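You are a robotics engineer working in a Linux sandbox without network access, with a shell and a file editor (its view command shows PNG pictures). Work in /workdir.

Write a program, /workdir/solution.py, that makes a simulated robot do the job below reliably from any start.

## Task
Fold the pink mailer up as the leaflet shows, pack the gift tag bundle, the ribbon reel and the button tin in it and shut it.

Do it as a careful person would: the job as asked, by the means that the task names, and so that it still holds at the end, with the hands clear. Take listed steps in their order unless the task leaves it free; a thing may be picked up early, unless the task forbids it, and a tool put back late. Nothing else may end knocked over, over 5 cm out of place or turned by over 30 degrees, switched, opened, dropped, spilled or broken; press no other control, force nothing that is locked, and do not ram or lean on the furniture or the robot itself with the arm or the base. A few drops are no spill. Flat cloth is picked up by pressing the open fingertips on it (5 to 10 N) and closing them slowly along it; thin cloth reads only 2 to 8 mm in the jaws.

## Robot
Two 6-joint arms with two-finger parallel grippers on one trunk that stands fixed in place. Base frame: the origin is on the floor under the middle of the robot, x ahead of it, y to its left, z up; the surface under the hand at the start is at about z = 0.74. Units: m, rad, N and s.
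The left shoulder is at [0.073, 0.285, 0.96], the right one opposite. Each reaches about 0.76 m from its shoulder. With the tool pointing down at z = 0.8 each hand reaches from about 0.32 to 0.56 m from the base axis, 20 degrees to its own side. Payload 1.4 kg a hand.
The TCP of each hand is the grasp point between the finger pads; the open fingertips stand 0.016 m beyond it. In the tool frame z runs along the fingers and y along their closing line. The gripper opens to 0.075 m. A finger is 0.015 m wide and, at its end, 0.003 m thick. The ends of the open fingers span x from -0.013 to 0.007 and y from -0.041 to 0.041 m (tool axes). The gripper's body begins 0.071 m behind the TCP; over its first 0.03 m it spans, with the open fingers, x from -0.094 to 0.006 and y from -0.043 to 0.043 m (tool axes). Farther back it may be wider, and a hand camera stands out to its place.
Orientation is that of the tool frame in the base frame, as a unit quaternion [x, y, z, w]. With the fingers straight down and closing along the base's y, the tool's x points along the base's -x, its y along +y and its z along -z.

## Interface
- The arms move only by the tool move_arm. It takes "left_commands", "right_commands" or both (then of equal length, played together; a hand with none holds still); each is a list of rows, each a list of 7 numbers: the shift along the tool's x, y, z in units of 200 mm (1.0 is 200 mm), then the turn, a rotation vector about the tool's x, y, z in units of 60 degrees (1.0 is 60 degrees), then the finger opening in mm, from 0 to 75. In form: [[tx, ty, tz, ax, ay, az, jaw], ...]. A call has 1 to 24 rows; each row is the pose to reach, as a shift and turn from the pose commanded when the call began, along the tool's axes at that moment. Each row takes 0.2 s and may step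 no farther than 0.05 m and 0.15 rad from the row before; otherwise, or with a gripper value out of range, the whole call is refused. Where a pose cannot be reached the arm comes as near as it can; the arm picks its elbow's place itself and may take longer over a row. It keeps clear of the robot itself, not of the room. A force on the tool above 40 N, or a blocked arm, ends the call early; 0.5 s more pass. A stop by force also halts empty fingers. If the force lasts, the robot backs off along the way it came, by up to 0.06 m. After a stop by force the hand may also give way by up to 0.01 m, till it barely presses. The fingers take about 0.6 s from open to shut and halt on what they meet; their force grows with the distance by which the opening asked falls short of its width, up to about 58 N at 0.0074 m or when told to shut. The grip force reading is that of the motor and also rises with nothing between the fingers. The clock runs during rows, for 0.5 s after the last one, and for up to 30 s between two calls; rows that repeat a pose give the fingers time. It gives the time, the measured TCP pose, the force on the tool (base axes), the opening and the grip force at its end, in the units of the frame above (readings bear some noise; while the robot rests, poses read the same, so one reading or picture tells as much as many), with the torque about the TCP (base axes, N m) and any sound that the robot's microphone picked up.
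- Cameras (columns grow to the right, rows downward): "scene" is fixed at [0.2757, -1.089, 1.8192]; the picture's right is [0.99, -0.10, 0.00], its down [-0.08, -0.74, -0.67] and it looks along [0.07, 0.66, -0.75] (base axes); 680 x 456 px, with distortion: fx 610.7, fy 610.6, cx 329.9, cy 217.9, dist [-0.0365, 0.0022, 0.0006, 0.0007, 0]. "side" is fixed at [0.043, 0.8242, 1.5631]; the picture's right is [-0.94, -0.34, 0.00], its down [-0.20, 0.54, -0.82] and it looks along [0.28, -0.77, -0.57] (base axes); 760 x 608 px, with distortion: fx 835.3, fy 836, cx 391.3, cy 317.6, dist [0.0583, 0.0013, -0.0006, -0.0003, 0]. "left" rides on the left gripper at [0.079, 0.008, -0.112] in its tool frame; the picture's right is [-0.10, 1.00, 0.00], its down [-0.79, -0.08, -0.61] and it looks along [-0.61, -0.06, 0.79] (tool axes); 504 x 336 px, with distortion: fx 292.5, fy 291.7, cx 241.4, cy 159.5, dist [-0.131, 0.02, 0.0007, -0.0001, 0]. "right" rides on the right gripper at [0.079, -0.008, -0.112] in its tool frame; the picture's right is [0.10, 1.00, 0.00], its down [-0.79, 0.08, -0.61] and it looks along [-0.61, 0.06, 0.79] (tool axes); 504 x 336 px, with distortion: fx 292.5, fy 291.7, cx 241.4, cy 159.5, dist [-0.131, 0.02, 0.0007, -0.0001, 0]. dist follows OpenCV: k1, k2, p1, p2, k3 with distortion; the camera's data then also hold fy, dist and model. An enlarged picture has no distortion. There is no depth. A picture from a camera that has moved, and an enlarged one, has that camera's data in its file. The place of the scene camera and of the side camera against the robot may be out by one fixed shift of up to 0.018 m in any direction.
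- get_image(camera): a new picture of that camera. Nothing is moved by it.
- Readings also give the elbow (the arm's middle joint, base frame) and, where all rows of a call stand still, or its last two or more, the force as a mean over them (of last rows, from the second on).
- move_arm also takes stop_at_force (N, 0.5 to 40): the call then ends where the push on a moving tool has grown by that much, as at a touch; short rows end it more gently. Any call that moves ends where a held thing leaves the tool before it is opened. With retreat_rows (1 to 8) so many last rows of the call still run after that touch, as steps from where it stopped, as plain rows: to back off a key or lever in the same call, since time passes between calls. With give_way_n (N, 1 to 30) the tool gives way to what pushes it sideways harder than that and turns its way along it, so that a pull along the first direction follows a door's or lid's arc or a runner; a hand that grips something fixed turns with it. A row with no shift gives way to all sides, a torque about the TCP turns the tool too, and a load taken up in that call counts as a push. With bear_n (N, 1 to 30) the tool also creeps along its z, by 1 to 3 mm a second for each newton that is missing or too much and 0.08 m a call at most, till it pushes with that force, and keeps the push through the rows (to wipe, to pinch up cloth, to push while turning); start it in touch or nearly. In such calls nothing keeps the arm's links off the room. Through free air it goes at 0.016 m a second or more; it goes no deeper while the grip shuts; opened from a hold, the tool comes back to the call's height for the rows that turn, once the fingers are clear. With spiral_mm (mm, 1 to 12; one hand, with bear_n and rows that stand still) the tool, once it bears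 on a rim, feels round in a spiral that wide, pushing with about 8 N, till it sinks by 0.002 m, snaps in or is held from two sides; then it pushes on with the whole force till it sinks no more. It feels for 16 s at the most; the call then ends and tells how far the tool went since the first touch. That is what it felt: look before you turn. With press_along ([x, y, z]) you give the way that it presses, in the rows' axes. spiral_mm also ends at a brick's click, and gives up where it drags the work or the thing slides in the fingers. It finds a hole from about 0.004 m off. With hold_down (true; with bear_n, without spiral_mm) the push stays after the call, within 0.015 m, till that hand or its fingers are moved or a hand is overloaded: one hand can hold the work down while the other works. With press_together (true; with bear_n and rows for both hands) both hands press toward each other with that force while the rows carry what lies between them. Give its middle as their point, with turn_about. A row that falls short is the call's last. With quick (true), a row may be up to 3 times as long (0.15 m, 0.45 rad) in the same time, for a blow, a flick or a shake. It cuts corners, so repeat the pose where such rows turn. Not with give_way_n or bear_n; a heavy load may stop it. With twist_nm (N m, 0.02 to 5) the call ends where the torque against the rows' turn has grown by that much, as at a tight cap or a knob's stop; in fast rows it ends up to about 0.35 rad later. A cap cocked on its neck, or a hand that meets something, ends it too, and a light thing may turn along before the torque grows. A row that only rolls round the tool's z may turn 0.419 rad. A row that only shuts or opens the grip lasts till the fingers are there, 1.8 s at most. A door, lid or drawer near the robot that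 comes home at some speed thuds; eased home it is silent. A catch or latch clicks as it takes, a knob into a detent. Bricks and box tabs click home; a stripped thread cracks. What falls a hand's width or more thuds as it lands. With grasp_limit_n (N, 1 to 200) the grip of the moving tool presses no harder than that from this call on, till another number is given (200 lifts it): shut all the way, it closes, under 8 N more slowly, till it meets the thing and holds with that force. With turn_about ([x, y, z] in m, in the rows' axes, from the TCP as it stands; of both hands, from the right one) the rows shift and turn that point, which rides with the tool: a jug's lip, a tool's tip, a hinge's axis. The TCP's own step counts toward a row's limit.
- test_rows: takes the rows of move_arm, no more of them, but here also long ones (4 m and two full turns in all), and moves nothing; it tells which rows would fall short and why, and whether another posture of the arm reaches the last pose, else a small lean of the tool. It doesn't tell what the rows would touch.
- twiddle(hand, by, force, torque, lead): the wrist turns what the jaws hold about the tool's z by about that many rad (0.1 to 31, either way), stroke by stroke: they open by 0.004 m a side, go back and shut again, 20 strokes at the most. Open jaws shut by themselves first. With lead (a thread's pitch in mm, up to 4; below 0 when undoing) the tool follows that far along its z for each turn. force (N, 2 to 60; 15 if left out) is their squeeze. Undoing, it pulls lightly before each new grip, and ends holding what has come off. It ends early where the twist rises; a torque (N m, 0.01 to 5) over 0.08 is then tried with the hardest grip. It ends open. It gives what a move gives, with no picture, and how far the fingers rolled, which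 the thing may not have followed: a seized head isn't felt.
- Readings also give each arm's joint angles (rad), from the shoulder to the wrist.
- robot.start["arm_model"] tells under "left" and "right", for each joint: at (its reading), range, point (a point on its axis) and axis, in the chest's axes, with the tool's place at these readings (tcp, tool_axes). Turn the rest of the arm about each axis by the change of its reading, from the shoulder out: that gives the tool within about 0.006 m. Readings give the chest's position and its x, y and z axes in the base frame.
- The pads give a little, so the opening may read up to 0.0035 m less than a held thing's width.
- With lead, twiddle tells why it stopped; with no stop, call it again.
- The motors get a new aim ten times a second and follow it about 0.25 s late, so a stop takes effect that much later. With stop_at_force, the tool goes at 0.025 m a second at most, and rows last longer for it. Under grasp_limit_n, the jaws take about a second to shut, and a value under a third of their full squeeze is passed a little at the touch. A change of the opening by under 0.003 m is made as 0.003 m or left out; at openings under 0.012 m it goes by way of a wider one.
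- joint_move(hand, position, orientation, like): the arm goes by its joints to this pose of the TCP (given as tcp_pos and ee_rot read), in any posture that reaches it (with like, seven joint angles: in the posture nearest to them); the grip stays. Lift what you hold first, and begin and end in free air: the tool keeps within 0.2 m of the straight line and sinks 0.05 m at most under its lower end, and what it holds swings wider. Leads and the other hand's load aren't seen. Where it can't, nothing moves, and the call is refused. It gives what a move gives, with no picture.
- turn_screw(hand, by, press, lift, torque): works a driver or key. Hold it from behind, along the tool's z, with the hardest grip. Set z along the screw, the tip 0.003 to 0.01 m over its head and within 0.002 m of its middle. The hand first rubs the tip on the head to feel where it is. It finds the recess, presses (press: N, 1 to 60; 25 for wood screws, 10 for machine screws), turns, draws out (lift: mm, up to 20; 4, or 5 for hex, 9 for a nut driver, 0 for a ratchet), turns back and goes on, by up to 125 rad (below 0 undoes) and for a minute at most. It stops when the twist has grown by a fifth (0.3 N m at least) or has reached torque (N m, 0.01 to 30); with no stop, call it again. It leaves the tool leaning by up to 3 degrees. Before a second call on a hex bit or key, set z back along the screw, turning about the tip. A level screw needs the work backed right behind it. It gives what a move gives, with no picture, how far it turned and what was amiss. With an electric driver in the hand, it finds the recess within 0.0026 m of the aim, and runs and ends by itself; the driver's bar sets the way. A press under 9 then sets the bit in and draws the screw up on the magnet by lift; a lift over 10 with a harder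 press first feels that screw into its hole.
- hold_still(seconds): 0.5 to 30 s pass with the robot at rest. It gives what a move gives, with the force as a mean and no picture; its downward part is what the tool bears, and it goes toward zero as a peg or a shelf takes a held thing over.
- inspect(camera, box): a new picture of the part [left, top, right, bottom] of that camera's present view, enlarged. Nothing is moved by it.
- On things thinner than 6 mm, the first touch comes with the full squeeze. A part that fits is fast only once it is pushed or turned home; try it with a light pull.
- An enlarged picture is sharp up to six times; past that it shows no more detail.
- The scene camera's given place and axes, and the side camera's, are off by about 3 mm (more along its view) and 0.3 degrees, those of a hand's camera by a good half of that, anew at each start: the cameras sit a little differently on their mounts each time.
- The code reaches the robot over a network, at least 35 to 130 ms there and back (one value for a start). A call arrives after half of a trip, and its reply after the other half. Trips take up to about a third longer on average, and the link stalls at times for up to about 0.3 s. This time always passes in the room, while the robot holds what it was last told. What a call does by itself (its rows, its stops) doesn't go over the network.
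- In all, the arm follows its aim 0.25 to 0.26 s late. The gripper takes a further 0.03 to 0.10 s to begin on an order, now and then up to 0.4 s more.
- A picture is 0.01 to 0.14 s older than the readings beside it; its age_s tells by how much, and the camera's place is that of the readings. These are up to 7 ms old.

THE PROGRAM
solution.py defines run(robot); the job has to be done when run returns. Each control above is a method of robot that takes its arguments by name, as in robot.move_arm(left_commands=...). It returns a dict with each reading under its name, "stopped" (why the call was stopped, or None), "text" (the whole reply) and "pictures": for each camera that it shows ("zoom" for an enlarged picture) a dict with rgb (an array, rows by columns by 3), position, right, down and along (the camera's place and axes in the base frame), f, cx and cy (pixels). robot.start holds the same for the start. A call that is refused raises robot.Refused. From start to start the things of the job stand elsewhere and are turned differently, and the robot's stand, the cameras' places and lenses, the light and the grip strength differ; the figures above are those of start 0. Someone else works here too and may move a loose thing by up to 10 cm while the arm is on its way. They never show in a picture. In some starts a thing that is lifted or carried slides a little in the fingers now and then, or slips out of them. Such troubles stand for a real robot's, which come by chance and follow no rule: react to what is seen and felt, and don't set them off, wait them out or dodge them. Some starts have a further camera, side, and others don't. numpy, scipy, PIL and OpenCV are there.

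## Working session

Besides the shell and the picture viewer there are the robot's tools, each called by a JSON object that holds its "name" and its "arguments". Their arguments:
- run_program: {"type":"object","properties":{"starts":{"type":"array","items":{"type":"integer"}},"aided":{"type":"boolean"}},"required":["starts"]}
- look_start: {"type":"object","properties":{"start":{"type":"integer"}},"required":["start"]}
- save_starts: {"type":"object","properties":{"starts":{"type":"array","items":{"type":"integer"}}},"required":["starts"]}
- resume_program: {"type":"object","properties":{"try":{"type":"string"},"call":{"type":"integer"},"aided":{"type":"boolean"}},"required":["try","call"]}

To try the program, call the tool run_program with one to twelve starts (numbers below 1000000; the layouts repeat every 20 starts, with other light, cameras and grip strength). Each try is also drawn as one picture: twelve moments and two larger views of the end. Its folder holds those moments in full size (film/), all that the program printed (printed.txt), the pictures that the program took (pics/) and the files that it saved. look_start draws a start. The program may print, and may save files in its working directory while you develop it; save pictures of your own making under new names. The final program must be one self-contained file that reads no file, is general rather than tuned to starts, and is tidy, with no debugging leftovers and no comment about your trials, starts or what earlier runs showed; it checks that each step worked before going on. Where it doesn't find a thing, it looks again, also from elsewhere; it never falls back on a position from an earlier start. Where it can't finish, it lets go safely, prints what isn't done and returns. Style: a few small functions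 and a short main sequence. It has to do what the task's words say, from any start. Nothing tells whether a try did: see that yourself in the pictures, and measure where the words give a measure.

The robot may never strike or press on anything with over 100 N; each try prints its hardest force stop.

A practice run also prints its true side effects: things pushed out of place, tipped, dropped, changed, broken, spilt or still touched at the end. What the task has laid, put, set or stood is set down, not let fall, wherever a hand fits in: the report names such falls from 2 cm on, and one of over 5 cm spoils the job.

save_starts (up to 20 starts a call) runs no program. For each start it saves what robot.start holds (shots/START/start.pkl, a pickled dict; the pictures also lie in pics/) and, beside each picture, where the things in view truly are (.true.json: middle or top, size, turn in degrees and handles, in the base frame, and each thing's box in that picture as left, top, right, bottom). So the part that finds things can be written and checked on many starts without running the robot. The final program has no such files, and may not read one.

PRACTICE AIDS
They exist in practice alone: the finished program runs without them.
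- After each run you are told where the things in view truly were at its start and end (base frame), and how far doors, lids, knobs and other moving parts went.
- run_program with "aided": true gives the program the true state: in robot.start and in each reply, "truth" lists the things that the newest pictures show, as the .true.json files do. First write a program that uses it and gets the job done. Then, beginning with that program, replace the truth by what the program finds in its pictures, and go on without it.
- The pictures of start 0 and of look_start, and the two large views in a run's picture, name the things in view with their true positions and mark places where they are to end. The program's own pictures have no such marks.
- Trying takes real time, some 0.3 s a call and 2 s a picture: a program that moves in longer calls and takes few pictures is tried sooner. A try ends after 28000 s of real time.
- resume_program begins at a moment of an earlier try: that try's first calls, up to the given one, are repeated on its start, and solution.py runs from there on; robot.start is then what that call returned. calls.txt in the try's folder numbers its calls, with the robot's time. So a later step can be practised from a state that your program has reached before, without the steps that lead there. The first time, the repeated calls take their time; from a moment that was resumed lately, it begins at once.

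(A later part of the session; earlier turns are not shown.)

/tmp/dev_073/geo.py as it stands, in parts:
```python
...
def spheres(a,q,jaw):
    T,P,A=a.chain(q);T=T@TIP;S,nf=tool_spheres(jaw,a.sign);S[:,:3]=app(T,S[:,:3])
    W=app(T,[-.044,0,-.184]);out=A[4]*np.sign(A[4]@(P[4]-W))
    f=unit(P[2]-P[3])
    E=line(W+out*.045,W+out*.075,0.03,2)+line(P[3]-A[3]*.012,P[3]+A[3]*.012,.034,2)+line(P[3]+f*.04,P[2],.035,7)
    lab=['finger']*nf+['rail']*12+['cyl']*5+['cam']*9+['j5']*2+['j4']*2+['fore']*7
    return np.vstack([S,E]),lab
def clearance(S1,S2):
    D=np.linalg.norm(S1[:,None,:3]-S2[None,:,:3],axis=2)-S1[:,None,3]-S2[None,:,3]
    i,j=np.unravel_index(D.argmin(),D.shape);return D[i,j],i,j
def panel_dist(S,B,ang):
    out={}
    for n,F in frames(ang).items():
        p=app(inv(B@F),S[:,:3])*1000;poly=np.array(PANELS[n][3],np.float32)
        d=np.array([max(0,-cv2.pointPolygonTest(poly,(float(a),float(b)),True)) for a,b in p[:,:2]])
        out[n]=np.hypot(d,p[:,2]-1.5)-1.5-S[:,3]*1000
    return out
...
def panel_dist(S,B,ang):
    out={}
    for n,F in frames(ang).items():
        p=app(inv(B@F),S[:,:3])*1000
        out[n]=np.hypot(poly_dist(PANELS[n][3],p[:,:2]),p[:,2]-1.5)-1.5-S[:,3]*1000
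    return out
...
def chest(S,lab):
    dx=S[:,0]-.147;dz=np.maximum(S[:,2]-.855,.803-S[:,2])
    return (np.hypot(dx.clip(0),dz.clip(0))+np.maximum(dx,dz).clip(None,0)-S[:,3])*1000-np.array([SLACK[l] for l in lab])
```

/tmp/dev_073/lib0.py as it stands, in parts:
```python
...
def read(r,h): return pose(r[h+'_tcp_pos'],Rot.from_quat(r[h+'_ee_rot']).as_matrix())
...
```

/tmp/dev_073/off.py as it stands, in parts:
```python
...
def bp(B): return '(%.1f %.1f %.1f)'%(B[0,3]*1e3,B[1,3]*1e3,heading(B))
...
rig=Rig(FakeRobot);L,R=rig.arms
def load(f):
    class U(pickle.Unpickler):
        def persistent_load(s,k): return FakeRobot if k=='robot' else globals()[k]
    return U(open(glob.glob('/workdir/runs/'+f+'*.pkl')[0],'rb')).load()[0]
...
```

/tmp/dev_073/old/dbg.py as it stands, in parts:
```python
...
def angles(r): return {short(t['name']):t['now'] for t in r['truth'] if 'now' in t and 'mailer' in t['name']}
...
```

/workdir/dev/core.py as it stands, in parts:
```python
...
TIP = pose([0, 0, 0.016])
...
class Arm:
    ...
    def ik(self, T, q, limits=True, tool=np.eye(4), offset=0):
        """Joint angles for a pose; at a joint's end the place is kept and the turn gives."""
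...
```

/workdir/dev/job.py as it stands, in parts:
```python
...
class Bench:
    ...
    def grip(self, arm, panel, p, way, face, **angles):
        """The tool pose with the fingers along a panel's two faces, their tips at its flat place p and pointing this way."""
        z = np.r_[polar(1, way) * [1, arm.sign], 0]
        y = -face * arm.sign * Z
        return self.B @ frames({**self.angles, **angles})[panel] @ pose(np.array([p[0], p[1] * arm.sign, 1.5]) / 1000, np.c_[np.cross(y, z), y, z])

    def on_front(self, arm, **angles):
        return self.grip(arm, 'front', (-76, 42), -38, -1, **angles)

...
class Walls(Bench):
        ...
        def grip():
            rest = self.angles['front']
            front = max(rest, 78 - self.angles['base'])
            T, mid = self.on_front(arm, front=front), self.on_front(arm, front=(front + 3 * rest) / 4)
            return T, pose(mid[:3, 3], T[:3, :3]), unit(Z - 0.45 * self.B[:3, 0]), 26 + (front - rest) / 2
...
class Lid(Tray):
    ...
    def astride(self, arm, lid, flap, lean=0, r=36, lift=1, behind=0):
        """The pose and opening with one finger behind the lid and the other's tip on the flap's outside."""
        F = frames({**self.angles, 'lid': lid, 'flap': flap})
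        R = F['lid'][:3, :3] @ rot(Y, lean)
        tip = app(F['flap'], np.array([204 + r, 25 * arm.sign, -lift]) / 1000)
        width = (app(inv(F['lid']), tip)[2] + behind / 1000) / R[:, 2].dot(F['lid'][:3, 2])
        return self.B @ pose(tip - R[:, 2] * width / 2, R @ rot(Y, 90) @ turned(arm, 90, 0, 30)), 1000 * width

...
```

```bash
cd /workdir/runs; for d in 079_start*; do echo == $d; awk '/CK ck3_.* fold the side/{p=1} /CK ck4_/{p=0} p' $d/log.txt | grep -v "~fold_side" | grep "look\|HEARD\|CK.*fold_side" | head -12| cut -c1-140 | sed 's/(4[0-9.]* [-0-9.]* [-0-9.]*)//'; done 2>&1 | head -150
```

```text
== 079_start100
 246 CK ck3_246 fold_side t=361
 254 look right_back/look  err(0.8 0.5 0.7) back=90/90
 283 look fold_side/look  err(-0.2 1.5 0.7) back=83/83 oR=52/? tR=42/38 iR=65/69
 283 CK ck3_283 fold_side t=421
 291 look right_back/look  err(0.4 1.2 0.5) back=90/90
 316 look fold_side/look  err(0.1 0.5 0.1) back=87/88 oR=51/? tR=38/27 iR=67/78
 316 CK ck3_316 fold_side t=472
 342 look fold_side/look  err(1.0 12.0 -0.5) base=0/19 back=90/89 oL=1/19 beR=90/84 oR=61/38 tR=54/3 iR=53/64
== 079_start102
 286 CK ck3_286 fold_side t=400
 294 look right_back/look  err(0.4 0.6 0.5) back=89/89
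 332 look fold_side/look  err(0.2 0.0 0.2) back=84/84 oR=78/? tR=48/? iR=48/100
 332 CK ck3_332 fold_side t=460
 367 look fold_side/look  err(0.3 0.1 0.5) back=84/84 oR=78/? tR=51/? iR=46/101
 367 CK ck3_367 fold_side t=505
 383 HEARD lock_tab/roll heard click
 400 look fold_side/look  err(-0.1 -0.2 0.3) back=89/88 oR=89/? tR=98/? iR=90/100
 407 look hold/look  err(0.2 -0.4 0.3) front=89/? back=89/? tR=90/79 iR=90/100
 418 look hold/look  err(0.5 1.1 0.5) back=88/89 tR=90/79 iR=90/100
 418 CK ck3_418 fold_side t=571
 428 HEARD fold_side/lock_tab heard click
== 079_start103
 221 CK ck3_221 fold_side t=345
 229 look right_back/look  err(0.6 -0.0 0.5) back=89/89 feL=102/93
 267 look fold_side/look  err(0.4 0.4 -0.0) back=84/84 feL=102/93 oR=85/90 tR=47/79 iR=47/100
 267 CK ck3_267 fold_side t=407
 302 look fold_side/look  err(0.4 0.6 0.2) back=84/84 feL=102/93 oR=56/90 tR=55/79 iR=55/100
 302 CK ck3_302 fold_side t=454
 337 look fold_side/look  err(0.5 0.0 0.4) back=84/84 feL=102/93 oR=85/90 tR=47/79 iR=47/100
== 079_start105
 280 CK ck3_280 fold_side t=398
 288 look right_back/look  err(0.1 0.4 -0.3) back=91/91
 301 HEARD lock_tab/roll heard click
 318 look fold_side/look  err(0.0 0.4 0.0) back=88/89 oR=88/? tR=88/? iR=89/?
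 325 look hold/look  err(0.1 0.1 0.0) front=89/? back=88/?
 336 look hold/look  err(0.2 1.2 -0.3) back=88/89
 336 CK ck3_336 fold_side t=475
 346 HEARD fold_side/lock_tab heard click
 360 look fold_side/look  err(0.7 0.6 -0.0) back=89/89 oL=90/? tL=80/? iL=88/98
== 079_start107
 253 CK ck3_253 fold_side t=377
 261 look right_back/look  err(0.4 0.2 -0.6) back=89/90
 270 HEARD fold_side/lock_tab heard click
 284 look fold_side/look  err(-0.1 -0.0 -0.7) back=88/88 oR=88/? tR=91/? iR=90/?
 291 look hold/look  err(0.1 -0.2 -0.6) front=93/? back=88/?
 302 look hold/look  err(-0.3 -0.9 -0.8) back=89/89
 302 CK ck3_302 fold_side t=444
 312 HEARD fold_side/lock_tab heard click
 335 look fold_side/look  err(0.2 0.5 -0.7) back=89/89 oL=89/? tL=89/94 iL=90/85
== 079_start109
 298 CK ck3_298 fold_side t=428
 306 look right_back/look  err(-0.2 0.5 0.1) back=89/90 feL=105/96
 316 HEARD fold_side/lock_tab heard click
 338 look fold_side/look  err(-0.7 0.6 0.0) back=88/89 feL=104/96 oR=88/? tR=91/89 iR=90/90
 345 look hold/look  err(-0.4 1.1 0.1) front=93/? back=88/? feL=105/96
 356 look hold/look  err(-1.1 -0.1 -0.1) back=88/89 feL=104/96
 356 CK ck3_356 fold_side t=501
 366 HEARD fold_side/lock_tab heard click
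 380 look fold_side/look  err(-1.2 1.5 0.3) back=89/89 oL=90/? tL=82/? iL=89/85
== 079_start112
 241 CK ck3_241 fold_side t=346
 249 look right_back/look  err(0.9 0.2 0.2) back=90/90 feR=88/94
 259 HEARD fold_side/lock_tab heard click
 281 look fold_side/look  err(-0.3 -0.1 -0.0) back=88/88 oR=88/? tR=87/80 iR=89/99
 296 look hold/look  err(-0.2 1.0 -0.1) front=86/? back=88/? tR=90/80 iR=90/99
 307 look hold/look  err(0.1 0.9 0.4) back=88/89 tR=90/80 iR=90/99
 307 CK ck3_307 fold_side t=423
 318 HEARD fold_side/lock_tab heard click
 340 look fold_side/look  moved(1.8 -3.7 -0.4) err(0.1 -0.4 0.7) back=89/89 oL=89/90 tL=79/82 iL=88/97 tR=90/80 iR=90/99
== 079_start113
 226 CK ck3_226 fold_side t=338
 234 look right_back/look  err(0.5 -0.9 -0.4) back=89/90
 263 look fold_side/look  err(0.2 -0.1 -0.6) back=82/82 oR=51/? tR=48/38 iR=59/68
 263 CK ck3_263 fold_side t=396
 271 look right_back/look  err(0.1 0.3 -0.7) back=89/90 tR=48/38 iR=59/68
 289 look fold_side/look  err(0.7 -1.2 -0.3) back=86/86 oR=48/? tR=38/7 iR=52/81
 289 CK ck3_289 fold_side t=436
 316 look fold_side/look  err(-0.3 -0.2 -0.5) back=87/88 oR=50/? tR=47/26 iR=61/81
== 079_start114
 219 CK ck3_219 fold_side t=354
 227 look right_back/look  err(0.6 0.1 -0.5) back=89/90 feR=102/92
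 237 HEARD fold_side/lock_tab heard click
 251 look fold_side/look  err(0.8 0.1 -0.2) back=88/89 oR=88/? tR=89/? iR=90/84
 258 look hold/look  err(0.6 0.7 -0.2) front=93/? back=88/? feL=101/94
 269 look hold/look  err(-0.0 0.6 -0.2) back=89/89
 269 CK ck3_269 fold_side t=425
 280 HEARD fold_side/lock_tab heard click
 293 look fold_side/look  err(-0.5 0.7 0.3) back=89/89 oL=91/? tL=81/? iL=88/?
== 079_start117
 215 CK ck3_215 fold_side t=332
 223 look right_back/look  err(-0.2 0.1 0.1) back=90/90
 233 HEARD fold_side/lock_tab heard click
 256 look fold_side/look  err(-0.7 0.2 0.1) back=88/89 oR=89/? tR=87/? iR=89/86
 263 look hold/look  err(-0.9 0.1 0.2) front=90/? back=88/?
 274 look hold/look  err(-0.1 0.6 -0.4) back=89/89
 274 CK ck3_274 fold_side t=402
 284 HEARD fold_side/lock_tab heard click
 299 look fold_side/look  err(-0.1 0.3 -0.7) back=89/89 oL=89/? tL=83/? iL=89/96
== 079_start118
== 079_start119
 265 CK ck3_265 fold_side t=410
 273 look right_back/look  err(0.6 0.3 -0.5) back=89/89 feL=102/92
 283 HEARD fold_side/lock_tab heard click
 305 look fold_side/look  err(0.8 -0.2 -0.1) back=88/89 feL=102/92 oR=88/89 tR=85/90 iR=89/89
 312 look hold/look  err(1.2 -0.2 0.0) front=92/? back=88/? feL=101/92
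 323 look hold/look  err(0.5 -0.0 -0.7) back=89/89 feL=101/92
 323 CK ck3_323 fold_side t=484
 332 HEARD fold_side/lock_tab heard click
 346 look fold_side/look  err(0.5 0.1 -0.4) back=89/89 oL=90/? tL=83/? iL=89/96
```

```bash
cd /workdir/dev; diff <(awk '/^class Tray/,/^class Lid/' old/v078/job.py) <(awk '/^class Tray/,/^class Lid/' job.py); diff old/v078/core.py core.py; cd ../runs; for d in 078_start* 075_start*; do echo -n "$d: "; awk '/CK ck3_.* fold the side/{p=1} /CK ck4_/{p=0} p' $d/log.txt | grep "look right_back\|look fold_side\|HEARD\|CK.*fold_side" | sed -E 's/^ *([0-9]+) (CK|HEARD|look [a-z_]*).*(back=[^ ]*|click|fold_side t).*/\1:\3/' | tr '\n' ' '; echo; done
```

```text
203c203
<             out.append(np.clip(q + lag.mean(0) + s * (lag[1] - lag[0]) / 2 + load, *(self.range + [0.015, -0.015]).T))
---
>             out.append(q + lag.mean(0) + s * (lag[1] - lag[0]) / 2 + load)
227c227
<         arms = list(commands)
---
>         arms, commands = list(commands), {a: np.clip(q, *(a.range + [0.025, -0.025]).T) for a, q in commands.items()}
078_start80: 252:fold_side t 260:back=89/90 270:click 285:back=88/88 303:fold_side t 313:click 327:back=89/89 
078_start82: 279:fold_side t 287:back=89/90 297:click 312:back=88/88 330:fold_side t 340:click 355:back=89/89 
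078_start83: 246:fold_side t 254:back=89/89 264:click 287:back=89/88 305:fold_side t 315:click 330:back=89/89 
078_start85: 295:fold_side t 303:back=89/90 316:click 341:back=88/89 367:fold_side t 378:click 400:back=89/89 
078_start87: 
078_start89: 328:fold_side t 336:back=90/90 346:click 368:back=88/89 386:fold_side t 396:click 419:back=89/89 
078_start93: 230:fold_side t 238:back=89/90 248:click 262:back=88/88 280:fold_side t 289:click 312:back=89/89 
078_start94: 286:fold_side t 294:back=89/89 304:click 326:back=88/89 352:fold_side t 362:click 384:back=89/89 
078_start98: 
078_start99: 273:fold_side t 281:back=89/90 297:click 319:back=88/89 353:fold_side t 363:click 383:back=89/89 
075_start61: 220:fold_side t 228:back=89/89 250:click 273:back=88/88 291:fold_side t 301:click 324:back=89/89 
075_start62: 
075_start63: 
075_start64: 237:fold_side t 245:back=89/89 283:back=84/84 283:fold_side t 287:click 304:back=89/88 322:fold_side t 331:click 345:back=89/89 
075_start67: 
075_start68: 230:fold_side t 238:back=88/89 248:click 271:back=87/89 289:fold_side t 299:click 314:back=89/89 
075_start70: 413:fold_side t 421:back=89/90 431:click 453:back=87/88 471:fold_side t 481:click 496:back=89/89 
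075_start71: 270:fold_side t 278:back=89/90 288:click 303:back=88/88 321:fold_side t 331:click 354:back=89/89 
075_start72: 250:fold_side t 258:back=90/90 268:click 291:back=88/88 309:fold_side t 319:click 334:back=89/89 
075_start74: 271:fold_side t 279:back=88/89 309:back=81/83 309:fold_side t 317:back=88/89 344:back=86/87 344:fold_side t 367:back=87/89 
075_start78: 
075_start79: 
```

```bash
cd /workdir/runs; for s in 100 103 113 102 105 107 109 112 114 117 119; do echo == $s; awk '/CK ck2_/{p=1} /look right_back/{p=0} p' 079_start$s/log.txt | grep "look" | tail -2 | cut -c1-170; done
```

```text
== 100
 227 look hold/look (416.8 -0.6 -0.3) err(0.7 0.5 0.0) back=79/79
 246 look fold/look (417.9 1.0 -0.6) err(-0.2 0.1 0.8) back=80/81 feR=88/94 beR=79/?
== 103
 201 look hold/look (424.5 1.3 -0.3) err(0.3 0.5 -0.4) back=79/79 feL=103/93
 221 look fold/look (421.7 1.9 -0.3) err(0.6 0.1 -0.4) back=79/80 feL=102/93 feR=97/92 beR=90/?
== 113
 205 look hold/look (420.1 -0.6 -0.8) err(-0.4 0.5 -0.1) back=81/82
 226 look fold/look (419.1 1.0 -0.2) err(0.6 -0.9 -0.5) back=79/79 feR=99/94 beR=89/?
== 102
 267 look hold/look (411.3 -1.7 -0.6) err(-0.1 1.0 0.7) back=78/78
 286 look fold/look (411.3 -0.8 -0.3) err(-0.1 0.9 -0.0) back=80/81 feR=99/93 beR=96/?
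== 105
 259 look hold/look (414.2 -1.6 -0.5) err(0.5 0.3 0.6) back=80/80
 280 look fold/look (415.0 -0.5 -0.3) err(0.3 0.5 -0.2) back=83/83 feR=91/95 beR=88/?
== 107
 233 look hold/look (423.3 -0.5 -0.6) err(0.3 0.8 0.1) back=77/78
 253 look fold/look (421.7 0.6 -0.2) err(0.8 -0.2 -0.5) back=79/79 feR=93/93 beR=91/?
== 109
 278 look hold/look (438.0 0.7 -0.8) err(-0.7 0.0 0.9) back=80/80 feL=105/96
 298 look fold/look (434.7 2.3 -0.5) err(0.0 0.6 0.2) back=77/78 feL=105/96 feR=96/94 beR=91/?
== 112
 215 look hold/look (419.6 0.0 -0.6) err(0.6 0.6 0.7) back=79/80
 241 look fold/look (420.5 0.4 -0.3) err(0.5 -0.0 0.0) back=79/80 feR=87/94 beR=84/?
== 114
 199 look hold/look (421.4 -1.0 -1.0) err(0.3 0.5 -0.5) back=80/80
 219 look fold/look (421.7 0.4 -0.7) err(0.6 -0.1 -0.2) back=80/81 feR=102/92 beR=91/?
== 117
 197 look hold/look (419.8 -0.1 -0.5) err(0.4 0.5 -0.1) back=78/78
 215 look fold/look (420.3 0.5 -0.3) err(-0.2 1.1 0.2) back=79/80 feR=89/94 beR=83/?
== 119
 246 look hold/look (422.5 0.3 -0.2) err(0.5 0.5 -0.6) back=79/80 feL=101/92
 265 look fold/look (420.8 1.1 0.1) err(0.8 0.4 -0.4) back=78/79 feL=102/92 feR=99/94 beR=89/?
```

```bash
cd /workdir/dev; cat geo.py | head -90; cat off.py; cat dry.py | head -80; grep -h "CK ck6" ../runs/079_start{105,107,112,114,117}/log.txt
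```

```text
def line(a,b,r,n): return [[*(np.array(a,float)+(np.array(b,float)-a)*s),r] for s in np.linspace(0,1,n)]
def tool_spheres(jaw,sign):
    S=[]
    for s in(1,-1):
        for z in(1.5,5,9,14,20,27,35,44,54,64,73):
            r=np.interp(z,[0,28,55,75],[3,6.5,15,22])/2;back=np.interp(z,[0,28,55,66,73],[-7.5,-31,-55,-70,-98]);y=s*(jaw/2+r)
            S+=line([6-r,y,-z],[back+r,y,-z],r,int((6-back)/(2.2*r))+2)
    nf=len(S)
    for x in(-82,-57,-31,-6):
        for y in(-30,0,30): S.append([x,y,-95,13])
    S+=line([-44,0,-125],[-44,0,-195],29,4)+[[-84,0,-118,15]]+line([-10,0,-144],[80,8*sign,-144],6,8)+[[88,8*sign,-142,17]]
    return np.array(S)/1000,nf
def spheres(a,q,jaw):
    T,P,A=a.chain(q);T=T@TIP;S,nf=tool_spheres(jaw,a.sign);S[:,:3]=app(T,S[:,:3])
    W=app(T,[-.044,0,-.184]);out=A[4]*np.sign(A[4]@(P[4]-W))
    f=unit(P[2]-P[3])
    E=line(W+out*.045,W+out*.075,0.03,2)+line(P[3]-A[3]*.012,P[3]+A[3]*.012,.034,2)+line(P[3]+f*.04,P[2],.035,7)
    lab=['finger']*nf+['rail']*12+['cyl']*5+['cam']*9+['j5']*2+['j4']*2+['fore']*7
    return np.vstack([S,E]),lab
def clearance(S1,S2):
    D=np.linalg.norm(S1[:,None,:3]-S2[None,:,:3],axis=2)-S1[:,None,3]-S2[None,:,3]
    i,j=np.unravel_index(D.argmin(),D.shape);return D[i,j],i,j
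def panel_dist(S,B,ang):
    out={}
    for n,F in frames(ang).items():
        p=app(inv(B@F),S[:,:3])*1000;poly=np.array(PANELS[n][3],np.float32)
        d=np.array([max(0,-cv2.pointPolygonTest(poly,(float(a),float(b)),True)) for a,b in p[:,:2]])
        out[n]=np.hypot(d,p[:,2]-1.5)-1.5-S[:,3]*1000
    return out
def check(rig,B,poses,ang={},label='',near=12):
    """poses {arm:(T,jaw)}"""
    SS={};s=label
    for a,(T,jaw) in poses.items():
        q,e=a.ik(T,np.radians([-40*a.sign,50,90,40,90,0]),tool=TIP);S,lab=spheres(a,q,jaw);SS[a]=S
        s+=' | %s'%a.side[0].upper()
        if e[0]>.001 or e[1]>.02: s+=' UNREACH(%.0fmm %.0fdeg)'%(e[0]*1e3,np.degrees(e[1]))
        m=np.degrees(np.minimum(q-a.range[:,0],a.range[:,1]-q));
        if m.min()<18: s+=' J%d:%.0f'%(m.argmin()+1,m.min())
        h=(S[:,2]-S[:,3]-.74)*1000;h[:lab.index('rail')//2][:8]=99;k=[i for i in range(len(S)) if lab[i]!='finger'];i=k[h[k].argmin()]
        if h[i]<30: s+=' table:%s %.0f'%(lab[i],h[i])
        d=(np.hypot(np.maximum(S[:,0]-.15,0),np.maximum(np.abs(S[:,2]-.895)-.025,0))-S[:,3])*1000
        if d.min()<35: s+=' slab:%s %.0f'%(lab[d.argmin()],d.min())
        for n,d in panel_dist(S,B,ang).items():
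            i=d.argmin()
            if d[i]<near: s+=' %s:%s@%.0f %.0f'%(n,lab[i],-1000*app(inv(T),S[i,:3])[2],d[i])
    if len(SS)==2:
        d,i,j=clearance(*SS.values());s+=' || arms %.0f %s/%s'%(d*1000,lab[i],lab[j])
    print(s)
def margin(a,T):
    """least joint margin in degrees (negative: beyond), ignoring limits in IK"""
    q0,_=a.ik(T,np.radians([-40*a.sign,50,90,40,90,0]),tool=TIP)
    q,e=a.ik(T,q0,limits=False,tool=TIP)
    if e[0]>.002 or e[1]>.03: return -99
    return np.degrees(np.minimum(q-a.range[:,0],a.range[:,1]-q)).min()
def poly_dist(poly,p):
    a=np.array(poly,float);b=np.roll(a,-1,0);d=b-a
    t=(((p[:,None]-a)*d).sum(2)/(d*d).sum(1).clip(1e-9)).clip(0,1)
    D=np.linalg.norm(p[:,None]-a-t[...,None]*d,axis=2).min(1)
    return np.where(within(poly,p/1000),0,D)
def panel_dist(S,B,ang):
    out={}
    for n,F in frames(ang).items():
        p=app(inv(B@F),S[:,:3])*1000
        out[n]=np.hypot(poly_dist(PANELS[n][3],p[:,:2]),p[:,2]-1.5)-1.5-S[:,3]*1000
    return out
FOOT=.61
def scores(a,T,jaw,B,ang,work=(),other=None,skip=()):
    """named clearances; the work panels may be touched by the fingertip only"""
    q,e=a.ik(T,np.radians([-40*a.sign,50,90,40,90,0]),tool=TIP)
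    if e[0]>.001 or e[1]>.02: return {'ik':-50-np.degrees(e[1])}
    S,lab=spheres(a,q,jaw);lab=np.array(lab);depth=-1000*app(inv(T),S[:,:3])[:,2]
    m=np.degrees(np.minimum(q-a.range[:,0],a.range[:,1]-q));o={'J%d'%(m.argmin()+1):m.min()*1.5-8}
    body=lab!='finger'
    o['table']=((S[:,2]-S[:,3]-.74)*1000)[body].min()-20
    o['slab']=((np.hypot(np.maximum(S[:,0]-.15,0),np.maximum(np.abs(S[:,2]-.895)-.025,0))-S[:,3])*1000).min()-30
    o['leaf']=(((FOOT-S[:,0])*.883+(S[:,2]-.74)*.47-S[:,3])*1000).min()-10
    for n,d in panel_dist(S,B,ang).items():
        if n in skip: continue
        if n in work: d=np.where(depth>12,d+12*(1-depth/60).clip(0),99)
        o[n+':'+lab[d.argmin()]]=d.min()
    if other is not None:
        d,i,j=clearance(S,other);o['arm:'+lab[i]]=d*1000-22
    return o
def worst(o,k=2): return ' '.join('%s=%.0f'%kv for kv in sorted(o.items(),key=lambda kv:kv[1])[:k])
def body(a,T,jaw): return spheres(a,a.ik(T,np.radians([-40*a.sign,50,90,40,90,0]),tool=TIP)[0],jaw)[0]
SLACK={'finger':20,'rail':11,'cyl':16,'cam':14,'j5':15,'j4':15,'fore':15}
def chest(S,lab):
    dx=S[:,0]-.147;dz=np.maximum(S[:,2]-.855,.803-S[:,2])
    return (np.hypot(dx.clip(0),dz.clip(0))+np.maximum(dx,dz).clip(None,0)-S[:,3])*1000-np.array([SLACK[l] for l in lab])
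import pickle,sys,glob,time
for f in('core','box','vis','items','cal','job','main','geo'): exec(compile(open('/workdir/dev/%s.py'%f).read(),f+'.py','exec'))
np.set_printoptions(suppress=True, linewidth=170, precision=2)
def bp(B): return '(%.1f %.1f %.1f)'%(B[0,3]*1e3,B[1,3]*1e3,heading(B))
class FakeRobot:
    start=pickle.load(open('/workdir/shots/1/start.pkl','rb'));Refused=KeyError
    def hold_still(seconds): pass
rig=Rig(FakeRobot);L,R=rig.arms
def load(f):
    class U(pickle.Unpickler):
        def persistent_load(s,k): return FakeRobot if k=='robot' else globals()[k]
    return U(open(glob.glob('/workdir/runs/'+f+'*.pkl')[0],'rb')).load()[0]
def slab(a,q,jaw):
    S,lab=spheres(a,q,jaw);h=(np.hypot(np.maximum(S[:,0]-.15,0),np.maximum(np.abs(S[:,2]-.895)-.025,0))-S[:,3])*1000
    return round(h.min()),lab[h.argmin()],(S[h.argmin()]*1000).round()
# offline dry run: python3 dry.py foot [first step] ; reports the least clearances per routine
exec(open('/workdir/dev/off.py').read())
import traceback,collections
FOOT=float(sys.argv[1]);EDGE=FOOT-.405
REP=collections.OrderedDict();SWEPT=[];ROWS=[0]
Arm.lag=lambda s,q:np.zeros((2,6))
FLEX=FLEX*0
_plan=Arm.plan
def plan(s,path,push):
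    s.real=_plan(s,path,0*push);return _plan(s,path,push)
Arm.plan=plan
def who():
    n=[f.name for f in traceback.extract_stack() if f.filename in('job.py','main.py','cal.py') and f.name not in('<lambda>','until','fold','stroke','carry')]
    return '/'.join(n[-2:]) if n[-1] in('stand_by','pinch','release','slide','bend','step_aside','roll') else n[-1]
def play(self,commands,jaws={},carry=False,**o):
    w=who();rep=REP.setdefault(w,{});n=len(next(iter(commands.values())));ROWS[0]+=n+2.5
    for i in range(n):
        for a,q in commands.items():
            a.qc=q[i];r=a.real[min(i,len(a.real)-1)] if a.real else a.q;step=np.degrees(np.abs(r-a.q).max());rep['jump']=min(rep.get('jump',(99,))[0],30-step),a.tag
            a.q=r;a.jaw=jaws[a][i] if a in jaws else a.jaw;a.width=max(a.jaw,3 if w not in('pick','put_in') else job.thing-1.5);a.read=a.cmd=a.fk(a.q)
        if i%2 and i<n-1: continue
        SS={a:spheres(a,a.q,a.jaw) for a in self.arms}
        def note(k,v,txt):
            if v<rep.get(k,(1e9,))[0]: rep[k]=(v,txt+(' '+str((app(inv(job.B),a.tip()[:3,3])*1000).round()) if k in('slab','leaf','box') or w=='put_in' else ''))
        CC={a:spheres(a,a.qc,a.jaw)[0] for a in self.arms};d,p,r=min(clearance(SS[L][0],SS[R][0]),clearance(CC[L],CC[R]));note('arms',d*1000-22,SS[L][1][p]+'/'+SS[R][1][r])
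        for a in commands:
            S,lab=SS[a];lab=np.array(lab);m=np.degrees(np.minimum(a.qc-a.range[:,0],a.range[:,1]-a.qc));note('joint',m.min(),a.tag+'J%d'%(m.argmin()+1))
            note('askew',10-np.degrees(gap(a.tip(),a.goal)[1]) if i==n-1 else 99,a.tag)
            h=np.where(lab!='finger',(S[:,2]-S[:,3]-.74)*1000,999);note('table',h.min()-10,a.tag+lab[h.argmin()])
            h=np.minimum(chest(S,lab),chest(CC[a],lab));note('slab',h.min(),a.tag+lab[h.argmin()])
            h=((FOOT-S[:,0])*.883+(S[:,2]-.74)*.47-S[:,3])*1000;note('leaf',h.min(),a.tag+lab[h.argmin()])
            SWEPT.append(S[S[:,2]-S[:,3]<.74+.030])
            if o.get('_free') or w.endswith(('stand_by','step_aside','put_in','pick')):
                for pn,d in panel_dist(S,job.B,job.angles).items():
                    if (not w.endswith('stand_by') or i>0) and not(pn=='base' and w=='put_in'): note('box'+lab[d.argmin()]*(w=='put_in'),d.min(),a.tag+lab[d.argmin()]+':'+pn)
        if job.angles['front']>0 and w!='fold_front':
            P=np.concatenate([app(job.B@T,RIMS[k][0]) for k,T in frames(job.angles).items()]);note('boxleaf',(((FOOT-P[:,0])*.883+(P[:,2]-.74)*.47)*1000).min(),'')
            P=P[P[:,2]<.76];SWEPT.append(np.c_[P[::3],np.zeros(len(P[::3]))]);note('edge',(job.B[0,3]-EDGE)*1000-30,'')
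    for a in commands: a.real=[]
    return True
Rig.play=play
_move=Rig.move
def move(self,paths,*a,**k):
    if k.get('free'): k['_free']=True
    return _move(self,paths,*a,**k)
Rig.move=move
Rig.settle=lambda *a,**k:None
Rig.clicks=property(lambda s:time.time(),lambda s,v:None)
Eyes.measure=lambda s,B,angles,before,loose:(B,{**angles,'lid':91} if angles['lid']==75 else dict(angles))
Eyes.sight=lambda s,a:None
Eyes.calibrate=lambda s:np.zeros(0)
Eyes.align=Eyes.around=lambda *a:None
find_mailer=lambda *a:pose([float(sys.argv[2]) if len(sys.argv)>2 else EDGE+.1,float(sys.argv[3]) if len(sys.argv)>3 else -.05,TABLE],rot(Z,float(sys.argv[4]) if len(sys.argv)>4 else 15))
find_leaflet=lambda c:FOOT
job=Job(FakeRobot);L,R=job.rig.arms;job.B=find_mailer()
WORLD={n:pose([x,y,TABLE],rot(Z,t)) for n,(x,y,t) in zip(THINGS,eval(sys.argv[5]) if len(sys.argv)>5 else ((EDGE+.2,.35,40),(EDGE+.1,-.36,0),(EDGE+.27,-.33,0)))};IN=set()
find_thing=lambda c,n,*a,**k:WORLD[n]
Eyes.hand=lambda *a:None
covered=lambda c,B:time.time()*1e9
_stow,_shove=Job.stow,Job.shove
_fetch=Job.fetch
def fetch(s,a,n,t): print('fetch',n,t);s.thing=THINGS[n][0];_fetch(s,a,n,t);WORLD[n]=pose([*t,TABLE])
Job.fetch=fetch
def stow(s,n,v):
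    s.thing=THINGS[n][0];T=WORLD[n];_stow(s,n,v)
    if WORLD[n] is T: IN.add(n)
def shove(s,a,n,T,t): print('shove',n,T[:2,3],t);_shove(s,a,n,T,t);WORLD[n]=pose([*t,TABLE],T[:3,:3])
Job.stow,Job.shove=stow,shove
SW={}
try:
    for name,f in job.steps():
        SWEPT.clear();f();SW[name]=np.concatenate(SWEPT)
except Failed as e: print('FAILED',e,[f.name for f in traceback.extract_tb(e.__traceback__)])
for w,rep in REP.items():
    s=' '.join('%s=%.0f(%s)'%(k,*v) for k,v in rep.items() if v[0]<dict(joint=9,askew=5,jump=10).get(k,15))
    if s: print('%-26s'%w,s)
print('rows',ROWS[0],'->',ROWS[0]*.2,'s')
pickle.dump(SW,open('/tmp/swept_%s.pkl'%sys.argv[1],'wb'))
 540 CK ck6_540 shut the lid t=755
 554 CK ck6_554 lower_lid t=785
 585 CK ck6_585 lower_lid t=810
 616 CK ck6_616 lower_lid t=837
 647 CK ck6_647 lower_lid t=863
 510 CK ck6_510 shut the lid t=729
 524 CK ck6_524 lower_lid t=759
 563 CK ck6_563 lower_lid t=790
 602 CK ck6_602 lower_lid t=820
 630 CK ck6_630 lower_lid t=841
 562 CK ck6_562 shut the lid t=719
 576 CK ck6_576 lower_lid t=753
 615 CK ck6_615 lower_lid t=785
 654 CK ck6_654 lower_lid t=816
 685 CK ck6_685 lower_lid t=842
 490 CK ck6_490 shut the lid t=717
 504 CK ck6_504 lower_lid t=748
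 544 CK ck6_544 lower_lid t=780
 584 CK ck6_584 lower_lid t=821
 513 CK ck6_513 shut the lid t=723
 527 CK ck6_527 lower_lid t=753
```

```bash
cd /workdir/runs; for s in 105 107 114 117; do echo == $s; awk '/CK ck6_/{p=1} p' 079_start$s/log.txt | head -22 | cut -c1-150; done
```

```text
== 105
 540 CK ck6_540 shut the lid t=755
 544 pinched shut/start_flap R (59 -40 173) e(2 -0 -3) F(3 2 -0) w2.1
 554 CK ck6_554 lower_lid t=785
 555 ~lower_lid:1325 R (-23 -31 82) e(-4 -6 -12) F(1 0 5) w31.1
 557 snap lower_lid lid=53 flap=144 (-16.9 -5.4 1.4)
 569 look lower_lid/look (419.8 -7.4 1.8) moved(-16.8 -4.8 1.4) err(0.1 0.6 -0.1) lid=53/53 flap=132/144 tL=90/81 iL=90/98
 570 ~lower_lid:1331 R (-29 -25 65) e(15 0 17) F(-2 -3 17) w57.7
 572 snap lower_lid lid=74 flap=102 (-4.1 -0.4 0.1)
 573 ~lower_lid:1332 R (-33 -27 60) e(11 -2 12) F(-0 -5 24) w57.7
 575 snap lower_lid lid=74 flap=101 (-4.1 -0.4 0.1)
 576 ~lower_lid:1335 R (-57 -69 125) e(1 1 0) F(1 3 -2) w58.0
 578 snap lower_lid lid=42 flap=85 (-23.6 -13.8 -2.9)
 583 look close/look (397.3 -21.7 -0.6) moved(-22.9 -13.6 -2.4) err(0.7 0.2 0.5) lid=42/42 flap=86/85 tL=90/81 iL=90/98
 585 CK ck6_585 lower_lid t=810
 586 ~lower_lid:1325 R (-28 -32 78) e(-6 -7 -13) F(3 1 5) w31.1
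 588 snap lower_lid lid=42 flap=85 (34.3 3.1 9.5)
 600 look lower_lid/look (431.1 -17.8 8.8) moved(33.8 4.2 9.4) err(-0.3 1.2 -0.0) lid=42/42 flap=136/85 tL=90/81
 601 ~lower_lid:1331 R (-47 -32 40) e(-3 -7 -8) F(0 1 5) w58.2
 603 snap lower_lid lid=35 flap=101 (21.6 5.6 8.0)
 604 ~lower_lid:1332 R (-56 -36 37) e(-12 -11 -11) F(-1 1 3) w58.2
 606 snap lower_lid lid=36 flap=104 (13.4 4.8 8.0)
 607 ~lower_lid:1335 R (-59 -69 125) e(-1 1 -0) F(-2 1 -5) w58.0
== 107
 510 CK ck6_510 shut the lid t=729
 514 pinched shut/start_flap R (56 -41 173) e(-1 -1 -3) F(-2 0 -6) w2.0
 524 CK ck6_524 lower_lid t=759
 525 ~lower_lid:1325 R (-24 -32 81) e(-5 -7 -13) F(1 0 5) w30.8
 527 snap lower_lid lid=52 flap=144 (-17.9 -3.4 2.4)
 539 look lower_lid/look (420.5 -4.7 1.6) moved(-18.4 -2.8 1.6) err(-0.5 0.6 -0.7) lid=52/52 flap=134/144
 540 ~lower_lid:1331 R (-9 -21 71) e(35 4 23) F(-0 -1 13) w56.8
 542 snap lower_lid lid=48 flap=122 (-3.5 0.5 -0.3)
 543 ~lower_lid:1332 R (-23 -22 56) e(21 3 7) F(1 -2 15) w57.6
 545 snap lower_lid lid=75 flap=122 (-5.5 0.6 -0.3)
 546 ~lower_lid:1335 R (-60 -70 124) e(-2 -0 -1) F(-1 0 -4) w59.2
 548 snap lower_lid lid=41 flap=85 (-26.8 -14.0 1.7)
 561 look close/look (394.3 -19.5 2.8) moved(-26.6 -14.0 1.2) err(0.2 -0.1 -0.5) lid=40/? flap=86/85
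 563 CK ck6_563 lower_lid t=790
 564 ~lower_lid:1325 R (-27 -31 80) e(-5 -6 -11) F(1 0 5) w31.2
 566 snap lower_lid lid=52 flap=87 (27.9 0.9 8.5)
 578 look lower_lid/look (421.8 -16.3 11.0) moved(27.6 1.9 8.2) err(-0.1 1.0 -0.3) lid=52/52 flap=135/87
 579 ~lower_lid:1331 R (-58 -33 35) e(-15 -8 -14) F(1 2 3) w58.4
 581 snap lower_lid lid=40 flap=85 (29.3 2.6 10.3)
 582 ~lower_lid:1332 R (-61 -35 34) e(-18 -10 -15) F(1 0 1) w58.4
 584 snap lower_lid lid=40 flap=85 (29.3 2.6 10.3)
 585 ~lower_lid:1335 R (-56 -69 126) e(1 1 1) F(-1 1 -5) w58.4
== 114
 490 CK ck6_490 shut the lid t=717
 494 pinched shut/start_flap R (59 -39 178) e(2 1 2) F(4 2 4) w2.1
 504 CK ck6_504 lower_lid t=748
 505 ~lower_lid:1325 R (-24 -31 81) e(-7 -6 -14) F(1 0 6) w30.9
 507 snap lower_lid lid=48 flap=146 (-27.9 -4.0 3.3)
 519 look lower_lid/look (410.4 -6.9 3.5) moved(-28.6 -4.3 3.3) err(-0.7 -0.3 0.1) lid=48/48 flap=135/146 tL=90/80 iL=90/99
 520 ~lower_lid:1331 R (-12 -22 69) e(32 3 21) F(0 -3 14) w58.2
 522 snap lower_lid lid=36 flap=118 (-16.3 0.2 1.9)
 523 ~lower_lid:1332 R (-17 -24 65) e(27 1 17) F(1 -2 22) w58.2
 525 snap lower_lid lid=37 flap=118 (-16.3 0.2 1.9)
 526 STOP close/lower_lid stopped in row 7 (right hand): the held thing left the tool;
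 527 ~lower_lid:1335 R (-54 -69 129) e(3 1 4) F(-2 -0 -2) w57.5
 529 snap lower_lid lid=20 flap=80 (-57.6 -22.6 -0.1)
 542 look close/look (360.6 -37.7 7.4) moved(-51.7 -27.6 3.8) err(0.2 0.3 -0.1) lid=20/20 flap=80/80 tL=90/80 iL=90/99
 544 CK ck6_544 lower_lid t=780
 545 ~lower_lid:1325 R (-23 -29 85) e(-3 -4 -9) F(2 0 6) w31.2
 547 snap lower_lid lid=61 flap=117 (10.9 0.3 1.1)
 551 look lower_lid/look (371.4 -35.4 8.8) moved(11.0 0.8 1.4) err(0.1 0.5 0.3) lid=60/61 flap=118/117 tL=90/80
 552 ~lower_lid:1331 R (-24 -20 62) e(20 5 14) F(-3 -2 15) w58.0
 554 snap lower_lid lid=80 flap=98 (26.4 7.8 2.7)
 555 ~lower_lid:1332 R (-28 -22 59) e(16 3 11) F(-0 -1 19) w58.2
 557 snap lower_lid lid=81 flap=98 (26.4 7.8 2.7)
== 117
 513 CK ck6_513 shut the lid t=723
 517 pinched shut/start_flap R (61 -39 180) e(4 1 4) F(-8 -3 0) w2.0
 527 CK ck6_527 lower_lid t=753
 528 ~lower_lid:1325 R (-21 -30 85) e(-3 -5 -10) F(1 0 5) w29.3
 530 snap lower_lid lid=51 flap=147 (-13.1 -1.5 1.5)
 542 look lower_lid/look (425.7 -1.6 1.2) moved(-13.9 -1.5 1.1) err(-0.7 -0.0 -0.4) lid=51/51 flap=138/147 tL=90/83
 543 ~lower_lid:1331 R (-33 -26 52) e(9 -1 1) F(1 1 6) w58.5
 545 snap lower_lid lid=91 flap=89 (-4.3 0.1 -0.6)
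 546 ~lower_lid:1332 R (-37 -28 49) e(6 -3 -1) F(7 5 7) w58.9
 548 snap lower_lid lid=91 flap=89 (-5.3 0.1 -0.6)
 549 ~lower_lid:1335 R (-54 -69 128) e(2 1 1) F(-1 2 -4) w58.5
 551 snap lower_lid lid=91 flap=89 (-6.3 0.1 -1.6)
 556 look close/look (418.6 -2.4 -0.4) moved(-7.1 -0.7 -1.6) err(-0.8 -0.8 0.1) lid=84/91 flap=86/89 tL=90/83
 557 ~press_lid:1340 R (-36 4 106) e(-4 4 -4) F(1 0 4) w0.0
 558 ~press_lid:1341 R (-41 -5 54) e(-9 -5 -2) F(0 1 12) w0.0
 559 ~press_lid:1342 R (-42 -6 53) e(-10 -6 -3) F(-0 2 20) w0.0
 560 ~press_lid:1343 R (-27 1 133) e(5 1 3) F(-0 1 -4) w0.0
 565 look close/look (419.7 -2.0 -0.5) err(-0.8 -0.4 -0.0) lid=87/91 flap=85/88 tL=90/83
 566 ~press_lid:1340 R (-37 1 106) e(-5 1 -4) F(-0 1 3) w0.0
 567 ~press_lid:1341 R (-40 -4 54) e(-8 -4 -2) F(1 1 11) w0.0
 568 ~press_lid:1342 R (-42 -6 53) e(-10 -6 -3) F(1 2 19) w0.0
 569 ~press_lid:1343 R (-30 0 132) e(2 0 2) F(-0 1 -3) w0.0
```

```bash
cd /workdir/dev; cat > /tmp/t1.py <<'E'
exec(open('/workdir/dev/off.py').read())
job=load('079_start105/ck6_540');L,R=job.rig.arms
print(bp(job.B),job.holder.side if job.holder else None,{k:round(v) for k,v in job.angles.items()})
H=(job.on_front(L,front=90),3)
def ang(**k): return {**job.angles,**k}
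def show(label,poses,a,near=14):
    s=label
    SS={}
    for arm,(T,jaw) in poses.items():
        q,e=arm.ik(T,np.radians([-40*arm.sign,50,90,40,90,0]),tool=TIP);S,lab=spheres(arm,q,jaw);SS[arm]=(S,lab)
        m=np.degrees(np.minimum(q-arm.range[:,0],arm.range[:,1]-q));s+=' |%s J%d:%.0f'%(arm.tag,m.argmin()+1,m.min())
        if e[0]>.001 or e[1]>.02: s+=' UNREACH(%.0f %.0f)'%(e[0]*1e3,np.degrees(e[1]))
        c=chest(S,lab)
        if c.min()<25: s+=' chest:%s %.0f'%(lab[c.argmin()],c.min())
        for n,d in panel_dist(S,job.B,a).items():
            if d.min()<near and not(arm is L and n in('front','front earL','outerL','topL','innerL') and poses[L] is H): s+=' %s:%s %.0f'%(n,lab[d.argmin()],d.min())
    if len(SS)==2:
        d,i,j=clearance(SS[L][0],SS[R][0]);s+=' || %.0f %s/%s'%(d*1000,SS[L][1][i],SS[R][1][j])
    print(s)
if __name__=='__main__':
  for flap in(0,50,96):
    for lid in(0,20,30,35):
        show('pinch lid %d flap %d'%(lid,flap),{L:H,R:(job.grip(R,'flap',(226,40),-142,1,lid=lid,flap=flap),3)},ang(lid=lid,flap=flap))
  for lid in(0,10,20,30,35):
    show('V lid %d'%lid,{L:H,R:job.astride(R,lid,130,0)},ang(lid=lid,flap=130))
E
python3 /tmp/t1.py
```

```text
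(435.0 -1.8 0.1) left {'base': 0, 'front': 89, 'back': 89, 'lid': -1, 'flap': 0, 'front earL': 90, 'back earL': 90, 'outerL': 90, 'topL': 90, 'innerL': 90, 'wingL': 98, 'front earR': 90, 'back earR': 90, 'outerR': 90, 'topR': 90, 'innerR': 90, 'wingR': 98}
pinch lid 0 flap 0 |L J5:56 |R J4:28 flap:finger -0 || 84 j5/finger
pinch lid 20 flap 0 |L J5:56 flap:j5 8 wingL:rail -6 |R J6:58 flap:finger -0 || 65 rail/finger
pinch lid 30 flap 0 |L J5:56 lid:rail 11 flap:rail 2 wingL:rail -5 |R J3:53 flap:finger -0 || 53 finger/finger
pinch lid 35 flap 0 |L J5:56 lid:rail 2 flap:rail -8 wingL:rail -5 |R J3:45 flap:finger -0 || 47 finger/finger
pinch lid 0 flap 50 |L J5:56 |R J3:44 flap:finger -0 || 63 cyl/finger
pinch lid 20 flap 50 |L J5:56 flap:rail -3 wingL:rail -6 |R J4:24 flap:finger -0 || 44 rail/finger
pinch lid 30 flap 50 |L J5:56 lid:rail 11 flap:cyl -11 wingL:rail -5 |R J4:9 UNREACH(0 4) flap:finger -2 || 40 finger/finger
pinch lid 35 flap 50 |L J5:56 lid:rail 2 flap:cyl -13 wingL:rail -5 |R J4:9 UNREACH(0 10) flap:finger -5 || 39 finger/finger
pinch lid 0 flap 96 |L J5:56 flap:rail 12 |R J4:9 UNREACH(1 14) flap:finger -4 || 19 finger/finger
pinch lid 20 flap 96 |L J5:56 flap:rail -8 wingL:rail -6 |R J4:9 UNREACH(1 34) flap:finger -3 || 35 rail/finger
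pinch lid 30 flap 96 |L J5:56 lid:rail 11 flap:rail -11 wingL:rail -5 |R J4:9 UNREACH(2 45) lid:finger 14 flap:finger -3 || 40 finger/finger
pinch lid 35 flap 96 |L J5:56 lid:rail 2 flap:rail -13 wingL:rail -5 |R J6:6 UNREACH(2 50) lid:finger 13 flap:finger -3 || 42 finger/finger
V lid 0 |L J5:56 |R J4:32 lid:finger -0 flap:finger -0 || 33 j5/finger
V lid 10 |L J5:56 wingL:rail 4 |R J4:51 lid:finger -0 flap:finger -0 || 36 j5/finger
V lid 20 |L J5:56 flap:rail 7 wingL:rail -6 |R J6:61 lid:finger -0 flap:finger -0 || 29 finger/finger
V lid 30 |L J5:56 lid:rail 11 flap:rail 1 wingL:rail -5 |R J3:56 lid:finger -0 flap:finger -0 || 19 finger/finger
V lid 35 |L J5:56 lid:rail 2 flap:rail -2 wingL:rail -5 |R J3:50 lid:finger -0 flap:finger -0 || 17 rail/finger
```

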